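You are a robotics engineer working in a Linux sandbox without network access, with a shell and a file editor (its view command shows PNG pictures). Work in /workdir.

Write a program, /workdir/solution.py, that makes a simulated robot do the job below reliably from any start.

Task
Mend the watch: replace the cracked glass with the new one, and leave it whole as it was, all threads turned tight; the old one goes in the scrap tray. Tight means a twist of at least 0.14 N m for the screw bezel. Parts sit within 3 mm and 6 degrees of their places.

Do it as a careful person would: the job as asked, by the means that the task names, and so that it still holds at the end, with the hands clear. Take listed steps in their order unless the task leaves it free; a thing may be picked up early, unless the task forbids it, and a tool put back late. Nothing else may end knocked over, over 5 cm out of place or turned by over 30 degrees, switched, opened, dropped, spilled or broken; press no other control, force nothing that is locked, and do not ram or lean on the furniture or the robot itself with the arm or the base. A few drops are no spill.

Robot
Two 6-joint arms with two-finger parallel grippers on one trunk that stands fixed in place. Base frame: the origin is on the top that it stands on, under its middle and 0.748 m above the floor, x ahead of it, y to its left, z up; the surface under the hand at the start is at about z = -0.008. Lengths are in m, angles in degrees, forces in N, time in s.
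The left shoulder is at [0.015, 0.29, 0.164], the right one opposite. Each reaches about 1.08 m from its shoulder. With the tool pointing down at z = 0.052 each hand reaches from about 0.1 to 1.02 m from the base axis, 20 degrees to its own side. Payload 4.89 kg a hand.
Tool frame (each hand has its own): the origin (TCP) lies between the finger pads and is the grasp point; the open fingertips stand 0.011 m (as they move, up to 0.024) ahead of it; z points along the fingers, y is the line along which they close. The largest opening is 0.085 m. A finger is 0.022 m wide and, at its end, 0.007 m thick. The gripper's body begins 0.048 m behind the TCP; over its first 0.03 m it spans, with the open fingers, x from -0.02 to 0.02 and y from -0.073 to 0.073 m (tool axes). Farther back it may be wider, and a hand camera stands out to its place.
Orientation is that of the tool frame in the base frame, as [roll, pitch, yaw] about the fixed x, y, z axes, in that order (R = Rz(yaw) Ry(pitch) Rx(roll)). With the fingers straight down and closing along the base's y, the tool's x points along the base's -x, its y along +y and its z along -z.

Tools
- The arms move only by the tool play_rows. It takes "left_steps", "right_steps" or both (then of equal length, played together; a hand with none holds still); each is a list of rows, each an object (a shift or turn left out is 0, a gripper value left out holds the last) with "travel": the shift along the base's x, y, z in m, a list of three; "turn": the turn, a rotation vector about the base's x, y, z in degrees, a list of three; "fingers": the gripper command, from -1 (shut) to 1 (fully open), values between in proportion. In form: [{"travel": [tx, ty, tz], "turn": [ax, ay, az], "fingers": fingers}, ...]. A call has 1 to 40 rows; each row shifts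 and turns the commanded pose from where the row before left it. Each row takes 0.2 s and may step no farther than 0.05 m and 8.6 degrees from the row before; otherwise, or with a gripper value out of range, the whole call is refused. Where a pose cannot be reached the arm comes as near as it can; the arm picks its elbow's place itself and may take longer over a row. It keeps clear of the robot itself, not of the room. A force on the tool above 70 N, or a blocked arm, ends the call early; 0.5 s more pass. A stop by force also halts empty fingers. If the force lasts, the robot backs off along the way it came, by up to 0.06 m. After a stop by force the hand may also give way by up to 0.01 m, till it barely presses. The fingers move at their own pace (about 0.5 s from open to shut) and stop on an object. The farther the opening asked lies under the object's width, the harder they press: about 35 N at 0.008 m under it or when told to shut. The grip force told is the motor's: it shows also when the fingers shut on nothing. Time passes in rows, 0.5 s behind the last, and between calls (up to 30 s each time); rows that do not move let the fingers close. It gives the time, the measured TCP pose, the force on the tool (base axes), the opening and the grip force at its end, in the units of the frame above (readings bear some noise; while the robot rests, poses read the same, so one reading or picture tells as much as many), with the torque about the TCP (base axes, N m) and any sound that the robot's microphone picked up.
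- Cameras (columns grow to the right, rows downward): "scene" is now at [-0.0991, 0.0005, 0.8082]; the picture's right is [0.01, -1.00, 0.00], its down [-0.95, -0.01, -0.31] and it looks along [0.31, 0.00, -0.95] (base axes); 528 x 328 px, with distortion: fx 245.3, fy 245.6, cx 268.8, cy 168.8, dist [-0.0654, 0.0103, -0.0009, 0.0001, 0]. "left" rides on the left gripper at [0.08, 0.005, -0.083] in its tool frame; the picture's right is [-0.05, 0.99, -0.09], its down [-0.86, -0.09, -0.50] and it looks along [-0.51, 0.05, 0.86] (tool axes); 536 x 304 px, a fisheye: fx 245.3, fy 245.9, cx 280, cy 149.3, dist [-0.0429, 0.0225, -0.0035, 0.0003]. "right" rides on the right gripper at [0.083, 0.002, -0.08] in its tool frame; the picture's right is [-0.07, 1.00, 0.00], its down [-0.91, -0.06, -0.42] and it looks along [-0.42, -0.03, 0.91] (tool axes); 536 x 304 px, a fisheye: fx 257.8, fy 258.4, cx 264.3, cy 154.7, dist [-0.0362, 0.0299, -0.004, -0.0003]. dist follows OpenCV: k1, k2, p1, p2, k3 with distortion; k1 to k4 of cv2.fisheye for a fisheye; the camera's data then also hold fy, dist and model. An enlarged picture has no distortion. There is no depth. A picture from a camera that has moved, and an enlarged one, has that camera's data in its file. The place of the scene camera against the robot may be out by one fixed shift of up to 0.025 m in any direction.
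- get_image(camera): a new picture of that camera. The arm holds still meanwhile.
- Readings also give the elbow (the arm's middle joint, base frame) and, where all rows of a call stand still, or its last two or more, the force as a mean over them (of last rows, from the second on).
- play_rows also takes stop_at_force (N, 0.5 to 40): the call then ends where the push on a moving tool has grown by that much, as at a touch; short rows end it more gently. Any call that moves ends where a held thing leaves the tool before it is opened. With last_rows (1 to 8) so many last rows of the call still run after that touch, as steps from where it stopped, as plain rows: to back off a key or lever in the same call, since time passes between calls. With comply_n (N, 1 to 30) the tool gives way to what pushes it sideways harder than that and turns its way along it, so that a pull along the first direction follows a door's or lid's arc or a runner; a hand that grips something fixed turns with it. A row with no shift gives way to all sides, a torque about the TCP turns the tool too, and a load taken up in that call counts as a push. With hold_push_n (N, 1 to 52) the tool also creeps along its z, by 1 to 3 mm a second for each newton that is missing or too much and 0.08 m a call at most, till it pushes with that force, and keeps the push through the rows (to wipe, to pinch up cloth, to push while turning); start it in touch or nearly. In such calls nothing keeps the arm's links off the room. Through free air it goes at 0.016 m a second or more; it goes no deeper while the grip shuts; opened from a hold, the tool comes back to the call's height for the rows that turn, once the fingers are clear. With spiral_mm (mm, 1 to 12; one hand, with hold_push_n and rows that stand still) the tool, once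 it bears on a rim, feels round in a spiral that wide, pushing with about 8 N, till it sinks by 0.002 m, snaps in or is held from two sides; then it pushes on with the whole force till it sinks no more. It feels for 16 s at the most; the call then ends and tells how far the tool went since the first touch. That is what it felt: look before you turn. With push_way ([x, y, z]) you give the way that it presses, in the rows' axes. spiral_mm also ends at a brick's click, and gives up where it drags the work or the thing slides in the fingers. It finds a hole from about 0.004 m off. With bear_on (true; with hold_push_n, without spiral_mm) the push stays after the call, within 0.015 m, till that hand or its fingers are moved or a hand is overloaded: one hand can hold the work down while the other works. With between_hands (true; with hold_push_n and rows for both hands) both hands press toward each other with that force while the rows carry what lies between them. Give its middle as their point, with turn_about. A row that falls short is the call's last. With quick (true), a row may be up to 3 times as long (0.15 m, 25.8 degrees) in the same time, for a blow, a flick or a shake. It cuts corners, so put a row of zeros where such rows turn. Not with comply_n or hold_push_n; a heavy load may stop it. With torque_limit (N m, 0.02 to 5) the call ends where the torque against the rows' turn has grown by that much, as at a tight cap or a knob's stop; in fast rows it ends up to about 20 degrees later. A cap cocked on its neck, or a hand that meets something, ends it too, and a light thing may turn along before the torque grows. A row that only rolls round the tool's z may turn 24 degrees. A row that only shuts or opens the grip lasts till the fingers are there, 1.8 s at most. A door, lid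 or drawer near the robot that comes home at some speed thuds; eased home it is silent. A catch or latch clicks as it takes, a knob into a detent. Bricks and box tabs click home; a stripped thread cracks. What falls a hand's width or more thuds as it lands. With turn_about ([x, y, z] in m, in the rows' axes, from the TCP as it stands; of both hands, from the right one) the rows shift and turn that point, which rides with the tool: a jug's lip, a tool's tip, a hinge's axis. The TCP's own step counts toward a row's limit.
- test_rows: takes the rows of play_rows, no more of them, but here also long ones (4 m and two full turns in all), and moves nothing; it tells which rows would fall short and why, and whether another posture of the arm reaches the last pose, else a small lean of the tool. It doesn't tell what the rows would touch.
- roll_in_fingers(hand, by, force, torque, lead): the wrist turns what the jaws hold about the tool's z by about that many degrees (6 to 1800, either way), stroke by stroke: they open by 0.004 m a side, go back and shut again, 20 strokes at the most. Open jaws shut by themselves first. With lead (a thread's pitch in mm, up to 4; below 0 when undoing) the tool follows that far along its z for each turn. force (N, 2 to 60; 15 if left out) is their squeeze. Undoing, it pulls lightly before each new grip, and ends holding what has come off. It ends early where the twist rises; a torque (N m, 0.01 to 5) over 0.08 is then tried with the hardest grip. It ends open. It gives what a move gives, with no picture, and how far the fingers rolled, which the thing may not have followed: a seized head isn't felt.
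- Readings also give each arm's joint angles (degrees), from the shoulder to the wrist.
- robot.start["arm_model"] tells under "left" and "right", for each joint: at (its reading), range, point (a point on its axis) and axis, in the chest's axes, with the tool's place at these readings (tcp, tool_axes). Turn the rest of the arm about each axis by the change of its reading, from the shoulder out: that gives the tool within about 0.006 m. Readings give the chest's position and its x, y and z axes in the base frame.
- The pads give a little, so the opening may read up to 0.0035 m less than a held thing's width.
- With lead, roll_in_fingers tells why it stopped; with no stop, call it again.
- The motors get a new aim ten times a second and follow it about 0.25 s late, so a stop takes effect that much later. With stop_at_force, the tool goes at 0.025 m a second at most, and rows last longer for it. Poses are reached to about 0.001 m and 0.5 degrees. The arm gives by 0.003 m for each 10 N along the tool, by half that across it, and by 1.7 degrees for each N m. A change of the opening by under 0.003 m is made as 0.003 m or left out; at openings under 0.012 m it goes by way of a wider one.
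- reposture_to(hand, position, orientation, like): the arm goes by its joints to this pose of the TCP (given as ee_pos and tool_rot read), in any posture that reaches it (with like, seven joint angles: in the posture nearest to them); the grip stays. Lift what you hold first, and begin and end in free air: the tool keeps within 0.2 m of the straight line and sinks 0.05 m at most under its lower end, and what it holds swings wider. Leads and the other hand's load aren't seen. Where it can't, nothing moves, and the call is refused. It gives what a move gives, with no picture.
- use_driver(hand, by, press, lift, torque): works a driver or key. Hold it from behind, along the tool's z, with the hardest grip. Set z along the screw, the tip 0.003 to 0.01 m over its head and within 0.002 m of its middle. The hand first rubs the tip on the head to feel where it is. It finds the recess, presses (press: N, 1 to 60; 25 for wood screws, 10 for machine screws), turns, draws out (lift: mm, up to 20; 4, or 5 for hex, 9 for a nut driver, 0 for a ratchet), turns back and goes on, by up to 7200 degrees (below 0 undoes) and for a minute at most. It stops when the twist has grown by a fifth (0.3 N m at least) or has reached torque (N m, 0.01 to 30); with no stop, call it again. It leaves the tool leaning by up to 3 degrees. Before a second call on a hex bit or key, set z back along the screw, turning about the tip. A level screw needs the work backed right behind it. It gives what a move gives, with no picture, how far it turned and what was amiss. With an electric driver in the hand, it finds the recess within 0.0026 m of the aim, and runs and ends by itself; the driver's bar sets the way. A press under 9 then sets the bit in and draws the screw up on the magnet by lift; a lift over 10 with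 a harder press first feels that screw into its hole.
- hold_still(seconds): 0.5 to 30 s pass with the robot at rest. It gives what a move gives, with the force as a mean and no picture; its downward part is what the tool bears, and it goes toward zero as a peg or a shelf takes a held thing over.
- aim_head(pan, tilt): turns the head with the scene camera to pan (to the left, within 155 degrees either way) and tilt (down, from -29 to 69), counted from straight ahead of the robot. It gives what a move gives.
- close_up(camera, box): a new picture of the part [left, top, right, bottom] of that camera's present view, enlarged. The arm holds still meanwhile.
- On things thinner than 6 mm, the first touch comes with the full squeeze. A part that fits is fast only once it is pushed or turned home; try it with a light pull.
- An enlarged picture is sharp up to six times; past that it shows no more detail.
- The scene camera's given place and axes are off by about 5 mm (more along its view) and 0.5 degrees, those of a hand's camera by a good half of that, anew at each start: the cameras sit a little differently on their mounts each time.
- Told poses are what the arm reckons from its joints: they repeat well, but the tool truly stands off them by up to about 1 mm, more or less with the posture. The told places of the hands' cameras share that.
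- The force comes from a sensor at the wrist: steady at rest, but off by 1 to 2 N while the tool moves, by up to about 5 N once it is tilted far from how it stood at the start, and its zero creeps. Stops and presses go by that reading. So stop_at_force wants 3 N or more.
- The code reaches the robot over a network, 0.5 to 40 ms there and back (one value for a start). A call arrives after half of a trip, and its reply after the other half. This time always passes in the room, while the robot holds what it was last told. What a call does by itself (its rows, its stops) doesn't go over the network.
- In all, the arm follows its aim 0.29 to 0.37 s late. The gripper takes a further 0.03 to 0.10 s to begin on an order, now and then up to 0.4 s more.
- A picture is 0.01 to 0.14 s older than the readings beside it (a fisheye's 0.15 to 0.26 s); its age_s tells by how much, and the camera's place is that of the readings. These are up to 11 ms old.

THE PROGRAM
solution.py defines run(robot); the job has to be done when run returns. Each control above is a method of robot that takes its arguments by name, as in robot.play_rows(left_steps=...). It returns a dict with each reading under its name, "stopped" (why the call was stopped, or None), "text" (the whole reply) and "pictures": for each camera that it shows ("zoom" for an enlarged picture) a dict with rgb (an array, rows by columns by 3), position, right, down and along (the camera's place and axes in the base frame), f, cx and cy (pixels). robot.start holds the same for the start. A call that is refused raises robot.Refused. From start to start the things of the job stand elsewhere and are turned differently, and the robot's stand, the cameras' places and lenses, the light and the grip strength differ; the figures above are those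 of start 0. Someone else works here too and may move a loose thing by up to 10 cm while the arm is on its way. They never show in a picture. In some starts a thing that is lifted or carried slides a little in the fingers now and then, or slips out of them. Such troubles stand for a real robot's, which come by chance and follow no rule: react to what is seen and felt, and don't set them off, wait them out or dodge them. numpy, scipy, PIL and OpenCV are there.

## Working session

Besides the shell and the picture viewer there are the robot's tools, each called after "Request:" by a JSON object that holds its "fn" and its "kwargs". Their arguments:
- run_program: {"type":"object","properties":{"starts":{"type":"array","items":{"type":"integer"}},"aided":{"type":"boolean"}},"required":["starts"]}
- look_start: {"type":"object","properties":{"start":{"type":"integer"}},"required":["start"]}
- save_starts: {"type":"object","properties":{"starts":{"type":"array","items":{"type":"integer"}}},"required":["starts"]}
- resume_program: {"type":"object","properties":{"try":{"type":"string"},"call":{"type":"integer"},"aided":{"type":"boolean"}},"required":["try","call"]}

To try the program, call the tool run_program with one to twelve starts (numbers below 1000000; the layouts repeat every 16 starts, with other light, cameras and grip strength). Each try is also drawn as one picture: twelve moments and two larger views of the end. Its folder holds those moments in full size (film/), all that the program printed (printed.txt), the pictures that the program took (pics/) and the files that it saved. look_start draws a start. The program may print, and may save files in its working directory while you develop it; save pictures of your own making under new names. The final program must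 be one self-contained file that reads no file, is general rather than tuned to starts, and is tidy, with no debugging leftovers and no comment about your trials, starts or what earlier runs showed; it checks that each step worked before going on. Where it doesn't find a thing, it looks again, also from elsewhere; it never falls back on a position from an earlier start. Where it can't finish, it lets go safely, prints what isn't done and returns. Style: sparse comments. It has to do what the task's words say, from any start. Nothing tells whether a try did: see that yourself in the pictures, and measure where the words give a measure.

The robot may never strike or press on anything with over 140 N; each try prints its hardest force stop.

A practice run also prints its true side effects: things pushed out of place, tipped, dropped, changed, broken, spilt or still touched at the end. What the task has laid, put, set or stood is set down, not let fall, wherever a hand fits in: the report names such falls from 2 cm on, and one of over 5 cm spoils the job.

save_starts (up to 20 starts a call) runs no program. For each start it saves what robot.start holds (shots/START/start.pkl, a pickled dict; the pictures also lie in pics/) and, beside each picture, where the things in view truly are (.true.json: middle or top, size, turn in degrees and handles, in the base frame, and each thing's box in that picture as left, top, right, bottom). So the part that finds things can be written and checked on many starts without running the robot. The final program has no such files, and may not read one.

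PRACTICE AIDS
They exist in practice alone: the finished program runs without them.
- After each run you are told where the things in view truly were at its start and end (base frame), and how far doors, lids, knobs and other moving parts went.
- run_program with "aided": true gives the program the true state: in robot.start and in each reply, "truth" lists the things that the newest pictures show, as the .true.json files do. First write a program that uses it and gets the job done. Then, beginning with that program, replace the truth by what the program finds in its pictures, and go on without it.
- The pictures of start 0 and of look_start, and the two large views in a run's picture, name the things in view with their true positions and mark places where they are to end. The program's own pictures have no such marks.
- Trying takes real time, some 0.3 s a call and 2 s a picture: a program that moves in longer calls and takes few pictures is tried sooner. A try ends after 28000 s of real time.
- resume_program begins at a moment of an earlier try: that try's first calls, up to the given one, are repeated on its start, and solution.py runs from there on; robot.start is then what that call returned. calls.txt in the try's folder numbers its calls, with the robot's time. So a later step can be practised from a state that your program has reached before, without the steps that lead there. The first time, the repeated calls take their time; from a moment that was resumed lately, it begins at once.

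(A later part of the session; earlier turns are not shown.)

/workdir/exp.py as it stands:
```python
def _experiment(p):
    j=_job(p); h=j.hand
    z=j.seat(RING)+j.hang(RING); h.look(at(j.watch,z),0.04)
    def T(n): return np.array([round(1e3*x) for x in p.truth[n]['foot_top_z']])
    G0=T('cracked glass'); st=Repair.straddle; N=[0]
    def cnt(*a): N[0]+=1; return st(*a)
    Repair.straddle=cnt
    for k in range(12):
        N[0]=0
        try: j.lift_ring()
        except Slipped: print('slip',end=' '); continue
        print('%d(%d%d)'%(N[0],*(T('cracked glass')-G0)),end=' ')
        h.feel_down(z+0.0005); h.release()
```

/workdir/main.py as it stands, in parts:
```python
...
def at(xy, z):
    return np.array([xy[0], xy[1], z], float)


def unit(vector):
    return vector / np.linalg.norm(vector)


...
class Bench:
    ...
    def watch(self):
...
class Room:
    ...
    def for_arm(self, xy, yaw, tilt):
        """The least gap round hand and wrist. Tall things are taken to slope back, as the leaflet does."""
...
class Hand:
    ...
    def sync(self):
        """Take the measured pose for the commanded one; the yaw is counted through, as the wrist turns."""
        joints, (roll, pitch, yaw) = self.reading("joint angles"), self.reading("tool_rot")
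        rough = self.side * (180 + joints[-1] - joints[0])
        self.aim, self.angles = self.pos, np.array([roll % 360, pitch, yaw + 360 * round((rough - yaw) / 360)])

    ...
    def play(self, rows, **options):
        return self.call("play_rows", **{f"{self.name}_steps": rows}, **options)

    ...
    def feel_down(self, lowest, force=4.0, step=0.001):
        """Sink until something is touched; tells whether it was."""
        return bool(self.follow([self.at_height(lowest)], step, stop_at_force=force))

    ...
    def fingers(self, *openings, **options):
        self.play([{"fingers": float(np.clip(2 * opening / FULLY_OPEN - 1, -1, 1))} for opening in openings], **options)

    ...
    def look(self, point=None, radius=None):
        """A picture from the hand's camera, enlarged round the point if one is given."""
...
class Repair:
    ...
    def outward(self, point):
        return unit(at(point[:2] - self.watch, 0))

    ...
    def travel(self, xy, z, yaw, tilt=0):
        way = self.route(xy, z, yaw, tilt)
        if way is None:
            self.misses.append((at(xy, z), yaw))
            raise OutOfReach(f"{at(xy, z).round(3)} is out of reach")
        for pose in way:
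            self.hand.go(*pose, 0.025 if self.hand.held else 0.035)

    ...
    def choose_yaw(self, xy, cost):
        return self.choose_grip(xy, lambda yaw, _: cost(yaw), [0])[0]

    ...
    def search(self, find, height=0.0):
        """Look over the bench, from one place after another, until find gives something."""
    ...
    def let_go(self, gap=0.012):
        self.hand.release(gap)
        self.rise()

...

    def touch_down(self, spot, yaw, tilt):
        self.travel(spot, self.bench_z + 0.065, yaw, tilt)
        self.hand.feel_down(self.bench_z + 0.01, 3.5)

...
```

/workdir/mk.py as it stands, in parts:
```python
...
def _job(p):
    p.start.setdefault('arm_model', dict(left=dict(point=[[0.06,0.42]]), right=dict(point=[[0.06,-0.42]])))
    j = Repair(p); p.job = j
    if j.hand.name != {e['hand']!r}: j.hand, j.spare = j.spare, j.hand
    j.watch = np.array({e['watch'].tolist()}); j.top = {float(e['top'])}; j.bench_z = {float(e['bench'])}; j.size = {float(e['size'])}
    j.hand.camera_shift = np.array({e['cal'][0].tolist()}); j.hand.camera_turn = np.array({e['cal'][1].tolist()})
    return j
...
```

```bash
cd /workdir && sed -n 660,740p runs/078_start6005/trace.txt | cut -c1-220; cat build.py; cat mk.py
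```

```text
819 scrap_glass/move/carry/travel play  t1074 l [163.4, 114.0, 63.4] [-179.9, 0.4, 0.1] F [0.8, 0.5, -0.6] Tz 0.0 op 38.9 24.8  
820 scrap_glass/move play  t1076 l [163.4, 114.0, 63.4] [-179.9, 0.4, 0.1] F [0.8, 0.4, -0.2] Tz 0.0 op 46.8 0.0  
821 scrap_glass/move play  t1076 l [163.4, 114.0, 63.4] [-179.9, 0.4, 0.1] F [0.8, 0.4, -0.1] Tz 0.0 op 32.8 0.0  
    ## injected cracked glass
    ## SLIPPED cracked glass
822 scrap_glass/move/let_go play  t1078 l [163.4, 114.0, 63.4] [-179.9, 0.4, 0.1] F [0.8, 0.4, -0.3] Tz 0.0 op 52.9 0.0  
823 scrap_glass/move/let_go/rise play  t1078 l [163.5, 114.4, 80.4] [-179.9, 0.4, 0.1] F [0.4, -0.1, -0.9] Tz -0.03 op 52.9 0.2  
825 scrap_glass/move/let_go/rise play  t1079 l [163.5, 114.4, 80.4] [-179.9, 0.4, 0.1] F [0.3, 0.0, -0.7] Tz -0.03 op 52.9 0.1  
828 scrap_glass/move/locate/find_on_mat/search/travel play  t1082 l [219.7, 0.3, 280.5] [-179.8, 0.2, 0.1] F [0.1, 0.0, -0.6] Tz -0.01 op 52.9 0.0  
829 scrap_glass/move/locate/find_on_mat/search play  t1082 l [219.7, 0.3, 280.4] [-179.8, 0.2, 0.1] F [0.2, 0.0, -0.5] Tz -0.01 op 20.2 0.1  
831 scrap_glass/move/locate/find_on_mat/search get_image
833 scrap_glass/move/pick play  t1085 l [219.7, 0.4, 280.4] [-179.8, 0.2, 0.1] F [0.0, 0.2, -0.7] Tz -0.01 op 85.3 0.1  
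835 scrap_glass/move/pick/travel play  t1087 l [284.0, 34.1, 80.3] [-179.6, 0.1, 45.1] F [0.7, -0.3, 0.0] Tz 0.0 op 85.3 0.1  
837 scrap_glass/move/pick close_up
    ## on bench cracked glass [ 0.2828  0.0326 -0.0067] 0.66 0.45
    ## lines 0.009
839 scrap_glass/move/locate/snapshots/travel play  t1092 l [159.8, 20.4, 270.3] [-179.8, 0.6, 150.3] F [0.8, 0.0, -0.8] Tz -0.02 op 85.3 0.1  
840 scrap_glass/move/locate/snapshots play  t1093 l [159.8, 20.3, 270.2] [-179.6, 0.2, 150.2] F [0.9, 0.0, -0.7] Tz -0.02 op 20.5 0.0  
842 scrap_glass/move/locate/snapshots close_up
844 scrap_glass/move/locate/snapshots/travel play  t1098 l [249.7, -79.6, 269.7] [180.0, 0.4, 0.2] F [0.8, -0.1, -0.2] Tz 0.0 op 20.5 0.1  
845 scrap_glass/move/locate/snapshots play  t1099 l [249.7, -79.6, 269.9] [179.9, 0.4, 0.3] F [0.5, 0.0, -0.3] Tz 0.0 op 20.5 0.1  
847 scrap_glass/move/locate/snapshots close_up
849 scrap_glass/move/locate/snapshots/travel play  t1102 l [249.3, 180.4, 269.9] [-180.0, 0.0, 0.3] F [0.3, -0.2, -0.1] Tz -0.02 op 20.5 0.2  
850 scrap_glass/move/locate/snapshots play  t1103 l [249.5, 180.4, 270.0] [-179.8, 0.0, 0.3] F [0.4, -0.3, -0.3] Tz -0.02 op 20.5 0.2  
852 scrap_glass/move/locate/snapshots close_up
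    ## fallen cracked glass 0.78 [138.  96.   9.] [-0.16 -0.49  0.85]
    ## R 0
855 scrap_glass/move/locate/rescue/free_spot/survey/search/travel play  t1109 l [219.1, 0.1, 280.0] [-179.6, 0.0, 0.3] F [0.7, 0.2, -0.3] Tz -0.01 op 20.5 0.0  
856 scrap_glass/move/locate/rescue/free_spot/survey/search play  t1110 l [219.3, 0.3, 280.0] [-179.8, 0.0, 0.3] F [0.7, 0.2, -0.4] Tz -0.02 op 20.5 0.2  
858 scrap_glass/move/locate/rescue/free_spot/survey/search get_image
859 scrap_glass/move/locate/rescue/free_spot/survey/search/<lambda>/best_spot/<genexpr>/route TEST left hand would fall short: row 2 (row 2: the arm would meet the robot's body; short by 0.01 m and 0.0 degrees; no clear 
860 scrap_glass/move/locate/rescue/free_spot/survey/search/<lambda>/best_spot/<genexpr>/route TEST left hand would fall short: row 3 (row 3: the arm would meet the robot's body; short by 0.01 m and 0.0 degrees; no clear 
861 scrap_glass/move/locate/rescue/free_spot/survey/search/<lambda>/best_spot/<genexpr>/route TEST left hand would fall short: row 2 (row 2: the arm would meet the robot's body; short by 0.043 m and 0.0 degrees; no clear
862 scrap_glass/move/locate/rescue/free_spot/survey/search/<lambda>/best_spot/<genexpr>/route TEST left hand would fall short: row 3 (row 3: the arm would meet the robot's body; short by 0.043 m and 0.0 degrees; no clear
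863 scrap_glass/move/locate/rescue/free_spot/survey/search/<lambda>/best_spot/<genexpr>/route TEST left hand would fall short: row 2 (row 2: the arm would meet the robot's body; short by 0.01 m and 0.0 degrees; no clear 
864 scrap_glass/move/locate/rescue/free_spot/survey/search/<lambda>/best_spot/<genexpr>/route TEST left hand would fall short: row 3 (row 3: the arm would meet the robot's body; short by 0.01 m and 0.0 degrees; no clear 
865 scrap_glass/move/locate/rescue/free_spot/survey/search/<lambda>/best_spot/<genexpr>/route TEST left hand would fall short: row 1, 2 (row 1: the arm would meet the robot's body; short by 0.018 m and 1.0 degrees; no cl
866 scrap_glass/move/locate/rescue/free_spot/survey/search/<lambda>/best_spot/<genexpr>/route TEST left hand would fall short: row 2, 3 (row 2: the arm would meet the robot's body; short by 0.015 m and 1.0 degrees; no cl
872 scrap_glass/move/locate/rescue/seize play  t1112 l [219.3, 0.3, 280.0] [-179.8, 0.0, 0.3] F [0.6, 0.2, -0.6] Tz -0.01 op 59.0 0.0  
874 scrap_glass/move/locate/rescue/seize/travel play  t1115 l [138.1, 97.7, 80.5] [-179.7, 0.2, 60.1] F [0.7, -0.2, 0.3] Tz 0.01 op 59.0 0.1  
875 scrap_glass/move/locate/rescue/seize/travel play  t1116 l [138.1, 98.8, 62.4] [-179.6, 0.2, 60.0] F [0.7, -0.2, 0.0] Tz -0.01 op 59.0 0.0  
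876 scrap_glass/move/locate/rescue/seize play {'stop_at_force': 4.0} t1120 l [138.1, 97.8, 35.9] [-179.7, 0.2, 60.0] F [0.7, -0.1, 0.8] Tz -0.01 op 59.0 0.1 STOP 
    ## seize stopped 8.8
877 scrap_glass/move/locate/rescue/seize play  t1121 l [138.3, 97.9, 43.3] [179.9, -0.1, 60.0] F [0.2, -0.1, -0.6] Tz -0.02 op 59.0 0.1  
878 scrap_glass/move/locate/rescue/seize play {'comply_n': 5} t1124 l [138.3, 97.9, 43.2] [179.9, -0.1, 60.0] F [0.1, -0.3, -0.6] Tz -0.03 op 28.8 0.0  
879 scrap_glass/move/locate/rescue/seize play  t1124 l [138.3, 97.9, 43.3] [179.9, -0.1, 60.0] F [0.1, 0.0, -0.4] Tz -0.03 op 28.8 0.1  
    ## SLIPPED cracked glass
880 scrap_glass/move/let_go play  t1125 l [138.2, 97.9, 43.2] [179.9, -0.1, 60.0] F [0.1, -0.3, -0.6] Tz -0.03 op 49.0 0.2  
881 scrap_glass/move/let_go/rise play  t1126 l [138.1, 98.2, 80.3] [179.8, -0.1, 60.0] F [0.4, -0.2, -0.7] Tz -0.02 op 49.0 0.1  
883 scrap_glass/move/let_go/rise play  t1127 l [138.1, 98.1, 80.3] [179.9, -0.1, 60.0] F [0.5, -0.3, -0.7] Tz -0.02 op 49.0 0.1  
886 scrap_glass/move/locate/find_on_mat/search/travel play  t1130 l [220.0, 1.0, 279.8] [179.9, -0.1, 0.4] F [0.7, -0.4, -1.1] Tz -0.03 op 49.0 0.0  
887 scrap_glass/move/locate/find_on_mat/search play  t1131 l [219.9, 0.8, 279.9] [179.9, -0.1, 0.3] F [0.2, -0.3, -0.7] Tz -0.02 op 19.4 0.0  
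889 scrap_glass/move/locate/find_on_mat/search get_image
892 scrap_glass/move/locate/find_on_mat/search/travel play  t1133 l [200.2, 100.3, 199.9] [179.8, -0.1, 0.3] F [0.8, -0.4, 0.3] Tz -0.01 op 19.4 0.0  
893 scrap_glass/move/locate/find_on_mat/search play  t1134 l [200.2, 100.2, 200.0] [179.9, -0.1, 0.3] F [0.7, -0.4, 0.4] Tz -0.01 op 19.4 0.1  
895 scrap_glass/move/locate/find_on_mat/search get_image
898 scrap_glass/move/locate/find_on_mat/search/travel play  t1137 l [199.9, -100.4, 199.8] [-179.9, -0.1, 0.3] F [0.7, 0.0, -0.2] Tz 0.01 op 19.4 0.1  
899 scrap_glass/move/locate/find_on_mat/search play  t1138 l [199.9, -100.2, 199.9] [180.0, -0.1, 0.3] F [0.8, 0.2, -0.4] Tz 0.0 op 19.4 0.1  
901 scrap_glass/move/locate/find_on_mat/search get_image
904 scrap_glass/move/locate/find_on_mat/search/travel play  t1142 l [220.3, 0.2, 279.8] [179.8, 0.2, 90.2] F [0.5, -0.5, -0.7] Tz -0.01 op 19.4 0.0  
905 scrap_glass/move/locate/find_on_mat/search play  t1143 l [220.2, 0.1, 279.7] [179.8, 0.1, 90.1] F [0.7, -0.7, -0.6] Tz 0.0 op 19.4 0.1  
907 scrap_glass/move/locate/find_on_mat/search get_image
910 scrap_glass/move/locate/find_on_mat/search/travel play  t1147 l [240.2, 0.5, 279.6] [180.0, 0.0, 170.1] F [0.1, 0.0, -0.2] Tz 0.0 op 19.4 0.2  
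911 scrap_glass/move/locate/find_on_mat/search play  t1148 l [240.2, 0.5, 279.7] [180.0, 0.0, 170.0] F [0.0, 0.1, -0.1] Tz -0.01 op 19.4 0.0  
913 scrap_glass/move/locate/find_on_mat/search get_image
915 scrap_glass/move/locate/snapshots/travel play  t1150 l [160.7, 20.1, 269.9] [180.0, 0.3, 150.5] F [0.8, -0.1, -0.3] Tz -0.01 op 19.4 0.0  
916 scrap_glass/move/locate/snapshots play  t1151 l [160.7, 20.0, 269.9] [180.0, 0.2, 150.5] F [0.8, -0.2, -0.2] Tz -0.02 op 19.4 0.1  
918 scrap_glass/move/locate/snapshots close_up
920 scrap_glass/move/locate/snapshots/travel play  t1157 l [250.2, -80.1, 270.0] [-179.9, 0.0, 0.3] F [0.7, 0.7, 0.0] Tz -0.02 op 19.4 0.0  
921 scrap_glass/move/locate/snapshots play  t1158 l [249.9, -80.0, 269.9] [-179.9, 0.1, 0.3] F [0.7, 0.5, 0.1] Tz -0.01 op 19.4 0.0  
923 scrap_glass/move/locate/snapshots close_up
925 scrap_glass/move/locate/snapshots/travel play  t1161 l [249.9, 179.7, 269.6] [179.9, 0.1, 0.3] F [0.7, -0.6, -0.3] Tz 0.01 op 19.4 0.2  
926 scrap_glass/move/locate/snapshots play  t1162 l [250.1, 179.8, 269.7] [-179.9, 0.1, 0.3] F [1.0, -0.8, -0.4] Tz 0.01 op 19.4 0.1  
928 scrap_glass/move/locate/snapshots close_up
    ## fallen cracked glass 0.78 [138.  96.  10.] [-0.21 -0.47  0.86]
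    ## R 0
931 scrap_glass/move/locate/rescue/free_spot/survey/search/travel play  t1168 l [220.0, -0.1, 279.7] [-179.7, 0.0, 0.3] F [0.8, -0.3, -0.3] Tz 0.0 op 19.4 0.1  
932 scrap_glass/move/locate/rescue/free_spot/survey/search play  t1169 l [220.2, 0.1, 279.7] [-179.9, 0.1, 0.3] F [0.9, -0.1, -0.1] Tz -0.01 op 19.4 0.0  
934 scrap_glass/move/locate/rescue/free_spot/survey/search get_image
935 scrap_glass/move/locate/rescue/free_spot/survey/search/<lambda>/best_spot/<genexpr>/route TEST left hand would fall short: row 2 (row 2: the arm would meet the robot's body; short by 0.01 m and 0.0 degrees; no clear 
936 scrap_glass/move/locate/rescue/free_spot/survey/search/<lambda>/best_spot/<genexpr>/route TEST left hand would fall short: row 3 (row 3: the arm would meet the robot's body; short by 0.01 m and 0.0 degrees; no clear 
import re
s=open('main.py').read()
s=''.join(l for l in s.splitlines(True) if not re.match(r'\s*note\(',l))
assert 'note(' not in s
compile(s,'s','exec'); open('solution.py','w').write(s); print(len(s.splitlines()),'lines; longest',max(map(len,s.splitlines())))
"""python mk.py RUN  -> solution.py = main + devtail + job state of RUN + exp.py"""
import sys,pickle,numpy as np
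L=pickle.load(open(f'/workdir/runs/{sys.argv[1]}/log.pkl','rb')); e=L[-1]
head=f'''

def _job(p):
    p.start.setdefault('arm_model', dict(left=dict(point=[[0.06,0.42]]), right=dict(point=[[0.06,-0.42]])))
    j = Repair(p); p.job = j
    if j.hand.name != {e['hand']!r}: j.hand, j.spare = j.spare, j.hand
    j.watch = np.array({e['watch'].tolist()}); j.top = {float(e['top'])}; j.bench_z = {float(e['bench'])}; j.size = {float(e['size'])}
    j.hand.camera_shift = np.array({e['cal'][0].tolist()}); j.hand.camera_turn = np.array({e['cal'][1].tolist()})
    return j
'''
open('/workdir/solution.py','w').write(open('/workdir/main.py').read()+open('/workdir/devtail.py').read()+head+open('/workdir/exp.py').read())
```

```bash
cd /workdir && awk 'NR>=660' runs/078_start6005/trace.txt | grep -E "seize play|seize stopped|fallen" | grep -v "op 59.0 0.0  $" | cut -c1-190 | head -110; tail -5 runs/078_start6005/printed.txt | cut -c1-300; ls runs/078_start6005/pics | tail -20
```

```text
    ## fallen cracked glass 0.78 [138.  96.   9.] [-0.16 -0.49  0.85]
876 scrap_glass/move/locate/rescue/seize play {'stop_at_force': 4.0} t1120 l [138.1, 97.8, 35.9] [-179.7, 0.2, 60.0] F [0.7, -0.1, 0.8] Tz -0.01 op 59.0 0.1 STOP 
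    ## seize stopped 8.8
877 scrap_glass/move/locate/rescue/seize play  t1121 l [138.3, 97.9, 43.3] [179.9, -0.1, 60.0] F [0.2, -0.1, -0.6] Tz -0.02 op 59.0 0.1  
878 scrap_glass/move/locate/rescue/seize play {'comply_n': 5} t1124 l [138.3, 97.9, 43.2] [179.9, -0.1, 60.0] F [0.1, -0.3, -0.6] Tz -0.03 op 28.8 0.0  
879 scrap_glass/move/locate/rescue/seize play  t1124 l [138.3, 97.9, 43.3] [179.9, -0.1, 60.0] F [0.1, 0.0, -0.4] Tz -0.03 op 28.8 0.1  
    ## fallen cracked glass 0.78 [138.  96.  10.] [-0.21 -0.47  0.86]
946 scrap_glass/move/locate/rescue/seize play  t1171 l [220.2, 0.1, 279.7] [-179.9, 0.1, 0.3] F [0.8, -0.1, -0.2] Tz -0.01 op 59.8 0.0  
950 scrap_glass/move/locate/rescue/seize play {'stop_at_force': 4.0} t1179 l [138.9, 98.7, 34.5] [-179.9, 0.3, 30.2] F [0.1, -0.4, 0.8] Tz -0.01 op 59.8 0.0 STOP 
    ## seize stopped 6.3
951 scrap_glass/move/locate/rescue/seize play  t1180 l [138.8, 98.8, 41.5] [179.9, -0.2, 30.2] F [0.4, -0.1, -0.9] Tz 0.0 op 59.8 0.1  
952 scrap_glass/move/locate/rescue/seize play {'comply_n': 5} t1182 l [138.8, 98.8, 41.6] [179.9, -0.2, 30.2] F [0.8, -0.2, -0.3] Tz -0.01 op 29.2 0.7  
953 scrap_glass/move/locate/rescue/seize play  t1183 l [138.8, 98.8, 41.5] [179.9, -0.2, 30.2] F [0.5, -0.2, -0.5] Tz -0.01 op 29.2 0.1  
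    ## fallen cracked glass 0.77 [138.  96.   9.] [-0.17 -0.51  0.85]
996 scrap_glass/move/locate/rescue/seize play {'stop_at_force': 4.0} t1219 l [138.9, 97.7, 34.6] [179.8, -0.2, 90.2] F [0.0, -0.1, 1.2] Tz -0.01 op 59.0 0.0 STOP 
    ## seize stopped 7.8
997 scrap_glass/move/locate/rescue/seize play  t1220 l [138.8, 98.2, 41.9] [-179.7, 0.4, 90.2] F [0.8, -0.3, -0.6] Tz -0.01 op 59.0 0.1  
998 scrap_glass/move/locate/rescue/seize play {'comply_n': 5} t1222 l [138.8, 98.2, 41.8] [-179.7, 0.4, 90.2] F [0.9, -0.4, -0.7] Tz -0.01 op 29.2 0.0  
999 scrap_glass/move/locate/rescue/seize play  t1223 l [138.8, 98.2, 41.8] [-179.7, 0.4, 90.2] F [0.9, -0.3, -0.8] Tz -0.01 op 29.2 0.1  
    ## fallen cracked glass 0.78 [137.  96.  10.] [-0.21 -0.47  0.85]
1070 scrap_glass/move/locate/rescue/seize play {'stop_at_force': 4.0} t1278 l [138.1, 97.9, 36.0] [180.0, -0.2, 60.2] F [0.3, 0.0, 1.5] Tz 0.0 op 59.0 0.0 STOP 
    ## seize stopped 8.3
1072 scrap_glass/move/locate/rescue/seize play {'comply_n': 5} t1282 l [138.2, 98.0, 43.0] [-179.9, -0.1, 60.2] F [0.6, -0.1, -0.7] Tz 0.01 op 29.2 0.0  
1073 scrap_glass/move/locate/rescue/seize play  t1283 l [138.2, 98.0, 43.0] [-179.9, -0.1, 60.2] F [0.6, 0.1, -0.4] Tz 0.0 op 29.2 0.1  
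    ## fallen cracked glass 0.79 [138.  96.  10.] [-0.25 -0.47  0.85]
1112 scrap_glass/move/locate/rescue/seize play  t1310 l [220.0, 0.2, 279.7] [179.6, 0.2, 0.1] F [0.8, 0.1, -0.4] Tz 0.0 op 59.0 0.1  
1116 scrap_glass/move/locate/rescue/seize play {'stop_at_force': 4.0} t1318 l [139.3, 97.9, 34.4] [179.8, 0.1, 30.0] F [0.9, -0.9, 0.6] Tz -0.02 op 59.0 0.1 STOP 
    ## seize stopped 6.2
1118 scrap_glass/move/locate/rescue/seize play {'comply_n': 5} t1321 l [139.2, 98.4, 41.8] [179.9, 0.1, 30.0] F [1.5, 0.2, 0.9] Tz -0.02 op 28.8 0.6  
1119 scrap_glass/move/locate/rescue/seize play  t1322 l [139.1, 98.4, 41.8] [179.9, 0.1, 30.0] F [1.4, -0.1, 0.7] Tz -0.02 op 28.8 0.6  
    ## fallen cracked glass 0.79 [138.  95.   9.] [-0.17 -0.48  0.86]
1188 scrap_glass/move/locate/rescue/seize play  t1368 l [219.5, -0.1, 279.8] [-179.9, 0.1, 0.0] F [1.2, 0.1, -0.6] Tz -0.03 op 58.7 0.1  
1192 scrap_glass/move/locate/rescue/seize play {'stop_at_force': 4.0} t1377 l [138.7, 98.4, 34.9] [-179.9, -0.1, 89.8] F [0.4, -0.3, 1.5] Tz 0.0 op 58.7 0.1 STOP 
    ## seize stopped 7.7
1193 scrap_glass/move/locate/rescue/seize play  t1378 l [139.3, 97.5, 42.4] [-179.9, 0.0, 89.8] F [1.6, -0.1, -1.0] Tz 0.0 op 58.7 0.1  
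1194 scrap_glass/move/locate/rescue/seize play {'comply_n': 5} t1380 l [139.2, 97.9, 42.4] [-179.8, 0.0, 89.8] F [1.3, -0.2, -0.7] Tz -0.03 op 28.8 0.0  
1195 scrap_glass/move/locate/rescue/seize play  t1381 l [139.2, 97.9, 42.3] [-179.8, 0.0, 89.8] F [1.4, -0.2, -0.7] Tz -0.03 op 28.8 0.1  
    ## fallen cracked glass 0.79 [137.  96.  10.] [-0.25 -0.46  0.85]
1234 scrap_glass/move/locate/rescue/seize play  t1407 l [219.8, -0.3, 279.2] [179.9, 0.0, 0.1] F [1.5, 0.8, -0.6] Tz 0.02 op 58.7 0.0  
1238 scrap_glass/move/locate/rescue/seize play {'stop_at_force': 4.0} t1412 l [138.0, 97.6, 48.7] [179.9, 0.1, 0.2] F [0.7, -0.4, 0.1] Tz 0.02 op 58.7 0.0 STOP 
    ## seize stopped 20.8
1239 scrap_glass/move/locate/rescue/seize play  t1413 l [138.0, 97.8, 56.3] [179.9, 0.0, 0.1] F [1.1, -0.2, -0.6] Tz -0.01 op 58.7 0.1  
1240 scrap_glass/move/locate/rescue/seize play {'comply_n': 5} t1416 l [137.9, 97.8, 56.2] [179.9, 0.1, 0.1] F [1.2, -0.1, -0.6] Tz 0.0 op 29.2 0.1  
1241 scrap_glass/move/locate/rescue/seize play  t1417 l [137.9, 97.8, 56.2] [179.9, 0.1, 0.1] F [1.1, -0.1, -0.4] Tz -0.01 op 29.2 0.0  
    ## fallen cracked glass 0.78 [137.  96.  10.] [-0.24 -0.46  0.85]
1314 scrap_glass/move/locate/rescue/seize play {'stop_at_force': 4.0} t1471 l [138.4, 98.5, 35.8] [179.8, -0.2, 60.1] F [-0.1, -0.3, 1.0] Tz -0.02 op 59.0 0.2 STOP 
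    ## seize stopped 7.7
1316 scrap_glass/move/locate/rescue/seize play {'comply_n': 5} t1474 l [138.6, 98.4, 42.7] [-179.9, 0.0, 60.1] F [1.4, -0.8, -0.8] Tz -0.01 op 29.2 0.1  
1317 scrap_glass/move/locate/rescue/seize play  t1475 l [138.6, 98.4, 42.7] [-179.9, 0.0, 60.1] F [1.5, -0.7, -0.7] Tz -0.01 op 29.2 0.0  
    ## fallen cracked glass 0.78 [137.  96.  10.] [-0.23 -0.47  0.85]
1354 scrap_glass/move/locate/rescue/seize play  t1502 l [220.1, -0.2, 280.1] [-179.9, 0.0, 0.3] F [1.4, -0.1, -0.8] Tz 0.0 op 59.0 0.1  
1358 scrap_glass/move/locate/rescue/seize play {'stop_at_force': 4.0} t1510 l [138.6, 97.7, 46.4] [-179.8, -0.2, 120.3] F [1.0, -0.7, 0.7] Tz 0.0 op 59.0 0.0 STOP 
    ## seize stopped 18.9
1359 scrap_glass/move/locate/rescue/seize play  t1510 l [138.4, 97.8, 53.6] [179.8, 0.0, 120.3] F [1.3, -0.4, -0.8] Tz 0.0 op 59.0 0.1  
1360 scrap_glass/move/locate/rescue/seize play {'comply_n': 5} t1513 l [138.4, 97.8, 53.6] [179.8, 0.0, 120.3] F [1.5, -0.4, -0.9] Tz 0.0 op 29.2 0.0  
1361 scrap_glass/move/locate/rescue/seize play  t1514 l [138.4, 97.8, 53.6] [179.8, 0.0, 120.3] F [1.4, -0.6, -1.0] Tz 0.0 op 29.2 0.0  
    ## fallen cracked glass 0.78 [137.  96.   9.] [-0.18 -0.48  0.86]
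1430 scrap_glass/move/locate/rescue/seize play  t1561 l [219.9, 0.3, 279.7] [-179.9, 0.3, -0.1] F [1.4, -0.6, -0.5] Tz 0.0 op 59.0 0.1  
1434 scrap_glass/move/locate/rescue/seize play {'stop_at_force': 4.0} t1567 l [138.1, 98.3, 50.0] [-179.9, 0.4, -29.8] F [1.0, -0.5, -0.5] Tz -0.01 op 59.0 0.1 STOP 
    ## seize stopped 22.7
1436 scrap_glass/move/locate/rescue/seize play {'comply_n': 5} t1570 l [137.8, 98.5, 56.9] [-179.9, -0.2, -30.1] F [1.3, -0.3, -1.3] Tz -0.01 op 28.8 0.1  
1437 scrap_glass/move/locate/rescue/seize play  t1571 l [137.8, 98.5, 56.9] [-179.9, -0.2, -30.1] F [1.1, -0.5, -1.2] Tz 0.0 op 28.8 0.1  
    ## fallen cracked glass 0.78 [137.  96.  10.] [-0.22 -0.44  0.87]
1476 scrap_glass/move/locate/rescue/seize play  t1600 l [220.6, -0.2, 280.7] [-179.9, -0.1, 0.2] F [1.9, 0.1, -0.9] Tz -0.02 op 59.8 0.0  
1480 scrap_glass/move/locate/rescue/seize play {'stop_at_force': 4.0} t1608 l [138.8, 97.4, 33.5] [180.0, 0.1, 30.0] F [0.9, 0.0, 0.1] Tz 0.0 op 59.8 0.1 STOP 
    ## seize stopped 5.6
1481 scrap_glass/move/locate/rescue/seize play  t1609 l [138.7, 97.5, 40.9] [-179.9, 0.1, 30.0] F [1.1, -0.2, -1.0] Tz -0.01 op 59.8 0.1  
1482 scrap_glass/move/locate/rescue/seize play {'comply_n': 5} t1611 l [138.7, 97.4, 41.2] [-180.0, -0.1, 30.0] F [1.5, -0.4, 0.1] Tz -0.02 op 29.2 0.7  
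1483 scrap_glass/move/locate/rescue/seize play  t1612 l [138.7, 97.4, 41.1] [-180.0, -0.2, 30.0] F [1.6, -0.4, 0.3] Tz -0.01 op 29.2 0.5  
    ## fallen cracked glass 0.79 [138.  95.  10.] [-0.15 -0.5   0.85]
1556 scrap_glass/move/locate/rescue/seize play {'stop_at_force': 4.0} t1667 l [138.9, 96.9, 34.8] [179.9, -0.2, 90.2] F [0.6, -0.4, 1.2] Tz -0.01 op 59.0 0.0 STOP 
    ## seize stopped 7.3
1557 scrap_glass/move/locate/rescue/seize play  t1668 l [139.2, 97.1, 42.3] [180.0, -0.1, 90.3] F [1.2, -0.1, -1.1] Tz -0.04 op 59.0 0.1  
1558 scrap_glass/move/locate/rescue/seize play {'comply_n': 5} t1670 l [139.2, 97.1, 42.2] [180.0, 0.1, 90.3] F [1.3, -0.4, -0.8] Tz -0.01 op 29.5 0.1  
1559 scrap_glass/move/locate/rescue/seize play  t1671 l [139.2, 97.1, 42.2] [180.0, 0.1, 90.3] F [1.3, -0.3, -0.9] Tz -0.02 op 29.5 0.0  
    ## fallen cracked glass 0.8 [138.  94.   9.] [-0.15 -0.48  0.86]
1598 scrap_glass/move/locate/rescue/seize play  t1697 l [219.5, -0.2, 279.5] [-179.9, 0.1, 0.0] F [1.6, -0.4, -1.1] Tz -0.01 op 59.8 0.1  
1602 scrap_glass/move/locate/rescue/seize play {'stop_at_force': 4.0} t1703 l [138.3, 96.6, 48.8] [-179.9, 0.1, 0.1] F [1.1, -1.0, -0.3] Tz -0.01 op 59.8 0.0 STOP 
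    ## seize stopped 21.7
1603 scrap_glass/move/locate/rescue/seize play  t1704 l [138.3, 97.0, 56.0] [-179.9, 0.1, 0.0] F [1.6, -0.3, -0.9] Tz -0.01 op 59.8 0.1  
1604 scrap_glass/move/locate/rescue/seize play {'comply_n': 5} t1706 l [138.2, 97.0, 55.9] [-179.9, 0.1, 0.0] F [1.7, -0.3, -0.8] Tz -0.01 op 29.5 0.3  
1605 scrap_glass/move/locate/rescue/seize play  t1707 l [138.2, 97.0, 55.9] [-179.9, 0.1, 0.0] F [1.4, -0.2, -1.0] Tz -0.01 op 29.5 0.0  
    ## fallen cracked glass 0.8 [138.  94.  10.] [-0.16 -0.47  0.87]
1674 scrap_glass/move/locate/rescue/seize play  t1753 l [219.6, 0.1, 280.2] [179.8, 0.0, 0.0] F [1.6, -0.3, -1.7] Tz -0.01 op 59.8 0.1  
1678 scrap_glass/move/locate/rescue/seize play {'stop_at_force': 4.0} t1762 l [138.8, 96.8, 45.8] [179.9, -0.4, 119.8] F [1.6, -0.8, 0.0] Tz 0.01 op 59.8 0.1 STOP 
    ## seize stopped 17.7
1679 scrap_glass/move/locate/rescue/seize play  t1762 l [138.7, 97.2, 53.4] [-179.9, 0.2, 119.8] F [1.7, -0.4, -1.4] Tz -0.01 op 59.8 0.1  
1680 scrap_glass/move/locate/rescue/seize play {'comply_n': 5} t1765 l [138.7, 97.2, 53.4] [-179.9, 0.2, 119.8] F [1.8, -0.3, -1.2] Tz 0.0 op 28.8 0.0  
1681 scrap_glass/move/locate/rescue/seize play  t1766 l [138.7, 97.2, 53.4] [-179.9, 0.2, 119.8] F [1.7, -0.5, -1.0] Tz 0.0 op 28.8 0.0  
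    ## fallen cracked glass 0.8 [138.  94.  10.] [-0.16 -0.51  0.85]
1720 scrap_glass/move/locate/rescue/seize play  t1791 l [220.4, -0.2, 279.7] [179.8, 0.2, 0.4] F [1.5, 0.0, -0.9] Tz -0.02 op 58.7 0.1  
1724 scrap_glass/move/locate/rescue/seize play {'stop_at_force': 4.0} t1799 l [138.7, 96.3, 35.7] [179.7, -0.2, 60.1] F [0.9, -0.6, 0.8] Tz -0.02 op 58.7 0.0 STOP 
    ## seize stopped 7.9
1725 scrap_glass/move/locate/rescue/seize play  t1800 l [138.5, 96.5, 43.0] [-179.9, 0.2, 60.1] F [1.5, -0.3, -1.3] Tz -0.02 op 58.7 0.0  
1726 scrap_glass/move/locate/rescue/seize play {'comply_n': 5} t1802 l [138.5, 96.4, 43.0] [-179.9, 0.2, 60.1] F [1.4, -0.2, -1.3] Tz -0.02 op 29.2 0.0  
1727 scrap_glass/move/locate/rescue/seize play  t1803 l [138.5, 96.4, 43.0] [-179.9, 0.2, 60.1] F [1.4, -0.2, -1.3] Tz -0.02 op 29.2 0.2  
    ## fallen cracked glass 0.79 [138.  94.  10.] [-0.16 -0.5   0.85]
1796 scrap_glass/move/locate/rescue/seize play  t1850 l [220.5, 0.6, 280.2] [180.0, 0.3, 0.1] F [1.9, -0.5, -0.8] Tz -0.02 op 59.0 0.1  
1800 scrap_glass/move/locate/rescue/seize play {'stop_at_force': 4.0} t1856 l [139.3, 96.4, 49.7] [-180.0, 0.2, -29.6] F [1.6, -0.8, 0.4] Tz 0.0 op 59.0 0.1 STOP 
    ## seize stopped 21.9
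1801 scrap_glass/move/locate/rescue/seize play  t1857 l [139.1, 97.0, 56.8] [-179.8, -0.1, -30.0] F [1.7, -0.3, -0.6] Tz -0.03 op 59.0 0.1  
1802 scrap_glass/move/locate/rescue/seize play {'comply_n': 5} t1859 l [139.0, 97.0, 56.7] [-179.8, -0.1, -30.0] F [1.6, -0.3, -0.7] Tz -0.03 op 29.5 0.1  
1803 scrap_glass/move/locate/rescue/seize play  t1860 l [139.0, 97.0, 56.7] [-179.8, -0.1, -30.0] F [1.9, -0.3, -0.8] Tz -0.03 op 29.5 0.0  
    ## fallen cracked glass 0.8 [138.  94.  10.] [-0.15 -0.47  0.87]
1842 scrap_glass/move/locate/rescue/seize play  t1889 l [220.5, -0.3, 279.9] [179.8, 0.0, 0.4] F [1.8, -0.2, -0.2] Tz -0.01 op 59.8 0.0  
1846 scrap_glass/move/locate/rescue/seize play {'stop_at_force': 4.0} t1897 l [139.4, 96.0, 33.9] [180.0, 0.1, 30.3] F [1.3, 0.2, 1.4] Tz -0.01 op 59.8 0.0 STOP 
    ## seize stopped 5.8
1847 scrap_glass/move/locate/rescue/seize play  t1898 l [139.3, 96.2, 41.1] [179.9, 0.0, 30.3] F [1.7, -0.5, -0.9] Tz -0.02 op 59.8 0.1  
1848 scrap_glass/move/locate/rescue/seize play {'comply_n': 5} t1900 l [139.3, 96.2, 41.1] [179.9, 0.0, 30.3] F [1.8, -0.5, -1.0] Tz -0.03 op 29.2 0.0  
1849 scrap_glass/move/locate/rescue/seize play  t1901 l [139.3, 96.2, 41.1] [179.9, 0.0, 30.3] F [1.7, -0.6, -0.8] Tz -0.02 op 29.2 0.0  
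| lid 47 S lid | lid 41 S lid F180 4 R 0 S lid flip F0 5 R 1 | bez 20 S bez F46 0 R 0 S bez F0 None | rin 32 S rin F90 5 R 0 | rin 24 S rin F146 2 R 0 | cra 29 S cra F0 59 R 0 S cra F0 58 R 0 S cra F0 59 R 0 S cra F0 59 R 0 S cra F0 59 R 0 S cra F0 59 R 0 S cra F0 59 R 0 S cra F0 59 R 0 S cra F0 59 
END [(163, -41), (148, -43), (126, -42), (144, -39)] 273
914_left.json
914_left.png
945_left.json
945_left.png
951_left.json
951_left.png
957_left.json
957_left.png
963_left.json
963_left.png
969_left.json
969_left.png
974_zoom.json
974_zoom.png
980_zoom.json
980_zoom.png
985_zoom.json
985_zoom.png
991_left.json
991_left.png
```

```bash
cd /workdir && cat exp.py; echo ------; cat devtail.py; echo ------; cat exp_drop.py; echo -----; sed -n 848,856p runs/078_start6005/calls.txt | cut -c1-200; ls runs/078_start6005
```

```text
def _experiment(p):
    j=_job(p); h=j.hand
    z=j.seat(RING)+j.hang(RING); h.look(at(j.watch,z),0.04)
    def T(n): return np.array([round(1e3*x) for x in p.truth[n]['foot_top_z']])
    G0=T('cracked glass'); st=Repair.straddle; N=[0]
    def cnt(*a): N[0]+=1; return st(*a)
    Repair.straddle=cnt
    for k in range(12):
        N[0]=0
        try: j.lift_ring()
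        except Slipped: print('slip',end=' '); continue
        print('%d(%d%d)'%(N[0],*(T('cracked glass')-G0)),end=' ')
        h.feel_down(z+0.0005); h.release()
------


# ======== development wrapper
import pickle, sys, traceback
class _Proxy:
    def __init__(s, r):
        s._r = r; s.start = r.start; s.Refused = r.Refused; s.log = []; s.truth = {}; s.st = dict(r.start); s.n = 0; s.f = open('trace.txt', 'w'); s.job = None; s.last = {}
    def __getattr__(s, name):
        fn = getattr(s._r, name)
        def call(**k):
            fr = sys._getframe(1); stack = []; part = None
            while fr:
                if isinstance(fr.f_locals.get('self'), Repair):
                    stack.append(fr.f_code.co_name); s.job = fr.f_locals['self']
                    if part is None and isinstance(fr.f_locals.get('part'), Part): part = fr.f_locals['part'].name
                fr = fr.f_back
            tag = '/'.join(stack[::-1])
            r = fn(**k); s.n += 1
            s.st.update({a: b for a, b in r.items() if a != 'pictures'})
            for t in r.get('truth') or []: s.truth[t['name']] = t
            h = k.get('hand') or ('left' if 'left_steps' in k else 'right' if 'right_steps' in k else s.job.hand.name)
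            j = s.job
            for c, p in (r.get('pictures') or {}).items():
                q = dict(p); q['rgb'] = cv2.imencode('.png', p['rgb'])[1]
                H = j.hand
                s.log.append(dict(tag=tag + ':' + c, part=part, n=s.n, pic=q, truth=dict(s.truth), hand=h, pos=np.array(s.st[h + '_ee_pos']), rot=s.st[h + '_tool_rot'], op=s.st[h + '_opening'],
                                  cal=(H.camera_shift, H.camera_turn), size=j.size, top=j.top, bench=j.bench_z, watch=j.watch))
            if name == 'test_rows':
                if 'every row is in reach' not in r['text']: print(s.n, tag, 'TEST', r['text'][:160].replace('\n', ' '), file=s.f)
                return r
            known = ('clock', 'left_', 'right_', 'chest', 'head', 'truth')
            extra = [l[:220] for l in r['text'].split('\n') if l and not l.startswith(known) and 'joints allow' not in l and 'as much as was asked' not in l]
            if name in ('get_image', 'close_up'):
                print(s.n, tag, name, file=s.f)
            elif name != 'hold_still' or extra:
                print(s.n, tag, name[:4], {a: b for a, b in k.items() if 'steps' not in a and a != 'hand'} or '', 't%.0f' % s.st['clock'], h[0], (np.array(s.st[h + '_ee_pos']) * 1e3).round(1).tolist(), s.st[h + '_tool_rot'], 'F', s.st[h + '_force'], 'Tz', s.st[h + '_ft_torque'][2],
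                      'op', round(s.st[h + '_opening'] * 1e3, 1), s.st[h + '_finger_force'], 'STOP' if r['stopped'] else '', extra or '', file=s.f)
            for nm in ('watch lid', 'screw bezel', 'sealing ring', 'cracked glass', 'new glass', 'scrap tray', 'leaflet'):
                t = s.truth.get(nm)
                if t:
                    v = ([round(x * 1e3) for x in t.get('centre', t.get('top'))], t.get('tilt'))
                    if v != s.last.get(nm): print('        >', nm, *v, t['yaw'], file=s.f)
                    s.last[nm] = v
            s.f.flush()
            return r
        return call
_P = []
def note(*a):
    print('    ##', *a, file=_P[0].f)
    if str(a[0]).isupper(): print(a[0][0], *[str(x)[:3] for x in a[1:]], end=' ')
_run = run
def run(robot):
    p = _Proxy(robot); _P.append(p)
    try:
        (globals().get('_experiment') or _run)(p)
    except Exception:
        print(traceback.format_exc()[-220:]); print(traceback.format_exc(), file=p.f)
    finally:
        pickle.dump(p.log, open('log.pkl', 'wb'))
        j = p.job
        print('watch', j.watch, 'top', j.top, 'bench', j.bench_z, 'size', j.size, file=p.f); p.f.close()
        if p.truth and j.watch is not None:
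            for t in robot.get_image(camera=j.hand.name).get('truth') or []: p.truth[t['name']] = t
            c = lambda n: np.array(p.truth[n].get('centre', p.truth[n].get('top')))
            print('END', [(round(1e3 * np.linalg.norm(c(n)[:2] - j.watch)), round(1e3 * (c(n)[2] - j.top))) for n in ('new glass', 'sealing ring', 'screw bezel', 'watch lid') if n in p.truth], round(1e3 * np.linalg.norm((c('cracked glass') - c('scrap tray'))[:2])))
------
def _experiment(p):
    TN = {'lid':'watch lid','bezel':'screw bezel','ring':'sealing ring'}
    rng = np.random.default_rng(int(abs(p.start['left_ee_pos'][0])*1e4) + int(p.start['pictures']['left']['rgb'].sum()) % 1000)
    find = Changes.find
    def t_find(c, room):
        r = find(c, room); t = p.truth[TN.get(c.part.name, c.part.name)]
        print('F%s' % t['tilt'], None if r[0]<0.33 else round(1e3*np.linalg.norm(r[1]-t['centre'])), end=' ')
        return r
    turn = Repair.turn_over
    def t_turn(*a):
        print('flip', end=' '); turn(*a)
    move = Repair.move
    seen = set()
    def t_move(j, part, deliver, *b):
        left = [0 if part in seen or part == GLASS else 2]; seen.add(part)
        def d():
            if not left[0]: return deliver()
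            left[0] -= 1; h = j.hand
            a, r = rng.uniform(-2.2, 0.7) * h.side, rng.uniform(0.02, 0.055)
            j.carry(part, j.watch + r*np.array([np.cos(a), np.sin(a)]))
            w = h.opening; h.fingers(w+0.008); h.fingers(w-0.006)
            print('|', part.name[:3], round(r*1e3), end=' '); note('injected', part.name)
            j.rescues = 0
            h.check_hold()
        move(j, part, d, *b)
    Repair.move, Changes.find, Repair.turn_over = t_move, t_find, t_turn
    _run(p)
-----
848 1100.2 s test_rows
849 1102.5 s play_rows
850 1103.3 s play_rows
851 1104.4 s hold_still
852 1104.4 s close_up
853 1107.4 s test_rows
854 1107.4 s test_rows
855 1109.3 s play_rows
856 1110.2 s play_rows
calls.txt
film
film.png
log.pkl
pics
printed.txt
solution.py
trace.txt
```

```bash
cd /workdir && cp main.py main_v9a.py && python - <<'E'
s=open('main.py').read()
s=s.replace('''    def touch_down(self, spot, yaw, tilt):''','''    def drag(self, centre, axis):
        """Slide a glass away from what it leans on, with the fingertips on its face."""
        hand = self.hand
        hand.fingers(0.012)
        self.travel(centre, self.hover, self.choose_yaw(centre, lambda yaw: -min(self.room.for_arm(centre, yaw, 0), 0.007)) or 0)
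        hand.feel_down(self.bench_z + 0.027, step=0.0015)
        step = 0.0015 * unit(at(axis, 0) + 0.3 * self.outward(centre))
        hand.play([{"travel": step.tolist()}] * 14, hold_push_n=4, comply_n=12)
        hand.sync()

    def touch_down(self, spot, yaw, tilt):''')
open('main.py','w').write(s)
E
cat > exp.py <<'E'
def _experiment(p):
    j=_job(p); h=j.hand
    j.search(lambda v: 1)
    def T(n): t=p.truth[n]; return [round(1e3*x) for x in t.get('centre',t.get('top'))], t.get('tilt')
    print(j.watch.round(3), T('cracked glass'))
    c=np.array([.138,.096,.009])
    j.drag(c, np.array([-0.16,-0.49,0.85]))
    j.let_go(0.02)
    h.look(c,0.08)
    print(T('cracked glass'))
E
python mk.py 078_start6005
```

```text
(no output)
```

Request:
{"fn": "resume_program", "kwargs": {"try": "078_start6005", "call": 852, "aided": true}}

```text
start 6005: the program ran to its end; ended at 1108 s after 6 calls; force stops 0; side effects: none; picture: runs/079_start6005/film.png
truly, at the start (base frame, m): new glass middle [0.267, 0.049, -0.001], turned 111.0 degrees; watch lid middle [0.163, 0.142, 0.034], turned -84.0 degrees; cracked glass middle [0.163, 0.142, 0.033], turned -84.0 degrees; scrap tray top [0.216, -0.125, -0.002], turned -84.0 degrees; leaflet middle [0.437, 0.209, 0.135], turned -80.0 degrees; scrap tray middle [0.216, -0.125, 0.002], turned -84.0 degrees
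truly, at the end (base frame, m): 
       ~^^^^^^^^^^^^^^^^^
  File "solution.py", line 1259, in T
    def T(n): t=p.truth[n]; return [round(1e3*x) for x in t.get('centre',t.get('top'))], t.get('tilt')
                ~~~~~~~^^^
KeyError: 'cracked glass'
```

```bash
cd /workdir && cat > exp.py <<'E'
def _experiment(p):
    j=_job(p); h=j.hand
    j.search(lambda v: 1)
    def T(n):
        t=p.truth.get(n)
        return t and ([round(1e3*x) for x in t.get('centre',t.get('top'))], t.get('tilt'))
    print(j.watch.round(3), T('cracked glass'))
    c=np.array([.138,.096,.009])
    j.drag(c, np.array([-0.16,-0.49,0.85]))
    j.let_go(0.02)
    h.fingers(0.085)
    h.look(c,0.08)
    print(T('cracked glass'))
E
grep -c "def drag" main.py; python mk.py 078_start6005
```

```text
1
```

Request:
{"fn": "resume_program", "kwargs": {"try": "078_start6005", "call": 852, "aided": true}}

```text
start 6005: the program ran to its end; ended at 1126 s after 19 calls; force stops 0; side effects: none; picture: runs/080_start6005/film.png
truly, at the start (base frame, m): new glass middle [0.267, 0.049, -0.001], turned 111.0 degrees; watch lid middle [0.163, 0.142, 0.034], turned -84.0 degrees; cracked glass middle [0.163, 0.142, 0.033], turned -84.0 degrees; scrap tray top [0.216, -0.125, -0.002], turned -84.0 degrees; leaflet middle [0.437, 0.209, 0.135], turned -80.0 degrees; scrap tray middle [0.216, -0.125, 0.002], turned -84.0 degrees
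truly, at the end (base frame, m): 
[0.163 0.143] None
None
```

```bash
cd /workdir && cut -c1-260 runs/080_start6005/trace.txt; ls runs/080_start6005/pics
```

```text
3 search/travel play  t1106 l [220.3, -0.4, 280.1] [-179.7, 0.2, -0.2] F [0.6, -0.1, -0.6] Tz -0.01 op 20.5 0.0  
4 search play  t1107 l [220.2, -0.4, 280.1] [-179.9, 0.3, -0.3] F [0.7, 0.1, -0.4] Tz -0.01 op 20.5 0.0  
6 search get_image
7 drag play  t1109 l [220.2, -0.4, 280.0] [-179.9, 0.3, -0.3] F [0.6, -0.2, -0.4] Tz -0.01 op 12.2 0.0  
10 drag/travel play  t1111 l [138.4, 96.0, 80.6] [179.8, 0.3, 29.9] F [0.5, -0.4, 0.0] Tz 0.0 op 12.2 0.0  
11 drag play {'stop_at_force': 4.0} t1117 l [138.1, 95.7, 48.4] [179.9, 0.3, 29.9] F [1.0, 0.1, 0.8] Tz 0.0 op 12.2 0.1 STOP 
12 drag play {'hold_push_n': 4, 'comply_n': 12} t1120 l [130.3, 76.4, 38.7] [179.9, 0.2, 29.9] F [0.6, 0.3, -0.1] Tz -0.03 op 12.2 0.0  
13 let_go play  t1121 l [130.3, 76.4, 38.6] [179.9, 0.2, 29.9] F [0.7, 0.3, -0.2] Tz -0.03 op 32.4 0.2  
14 let_go/rise play  t1123 l [130.0, 76.5, 80.3] [-179.8, 0.1, 29.9] F [0.6, 0.0, -0.6] Tz -0.02 op 32.4 0.1  
16 let_go/rise play  t1124 l [130.1, 76.5, 80.1] [-179.7, 0.1, 29.9] F [0.7, -0.1, -0.4] Tz -0.02 op 32.4 0.0  
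17  play  t1125 l [130.1, 76.5, 80.1] [-179.7, 0.1, 29.9] F [0.9, -0.1, -0.4] Tz -0.02 op 85.3 0.1  
19  close_up
watch [0.16303778 0.1426109 ] top 0.040385403403837776 bench -0.0067145965961622305 size 0.054328056124858984
910_zoom.json
910_zoom.png
916_left.json
916_left.png
929_zoom.json
929_zoom.png
```

```bash
cd /workdir && python - <<'E'
import cv2,numpy as np
a=cv2.imread('runs/080_start6005/pics/929_zoom.png'); print(a.shape)
cv2.imwrite('pics/drag_after.png',cv2.resize(a,None,fx=600/a.shape[0],fy=600/a.shape[0]))
E
```

```text
(536, 536, 3)
```

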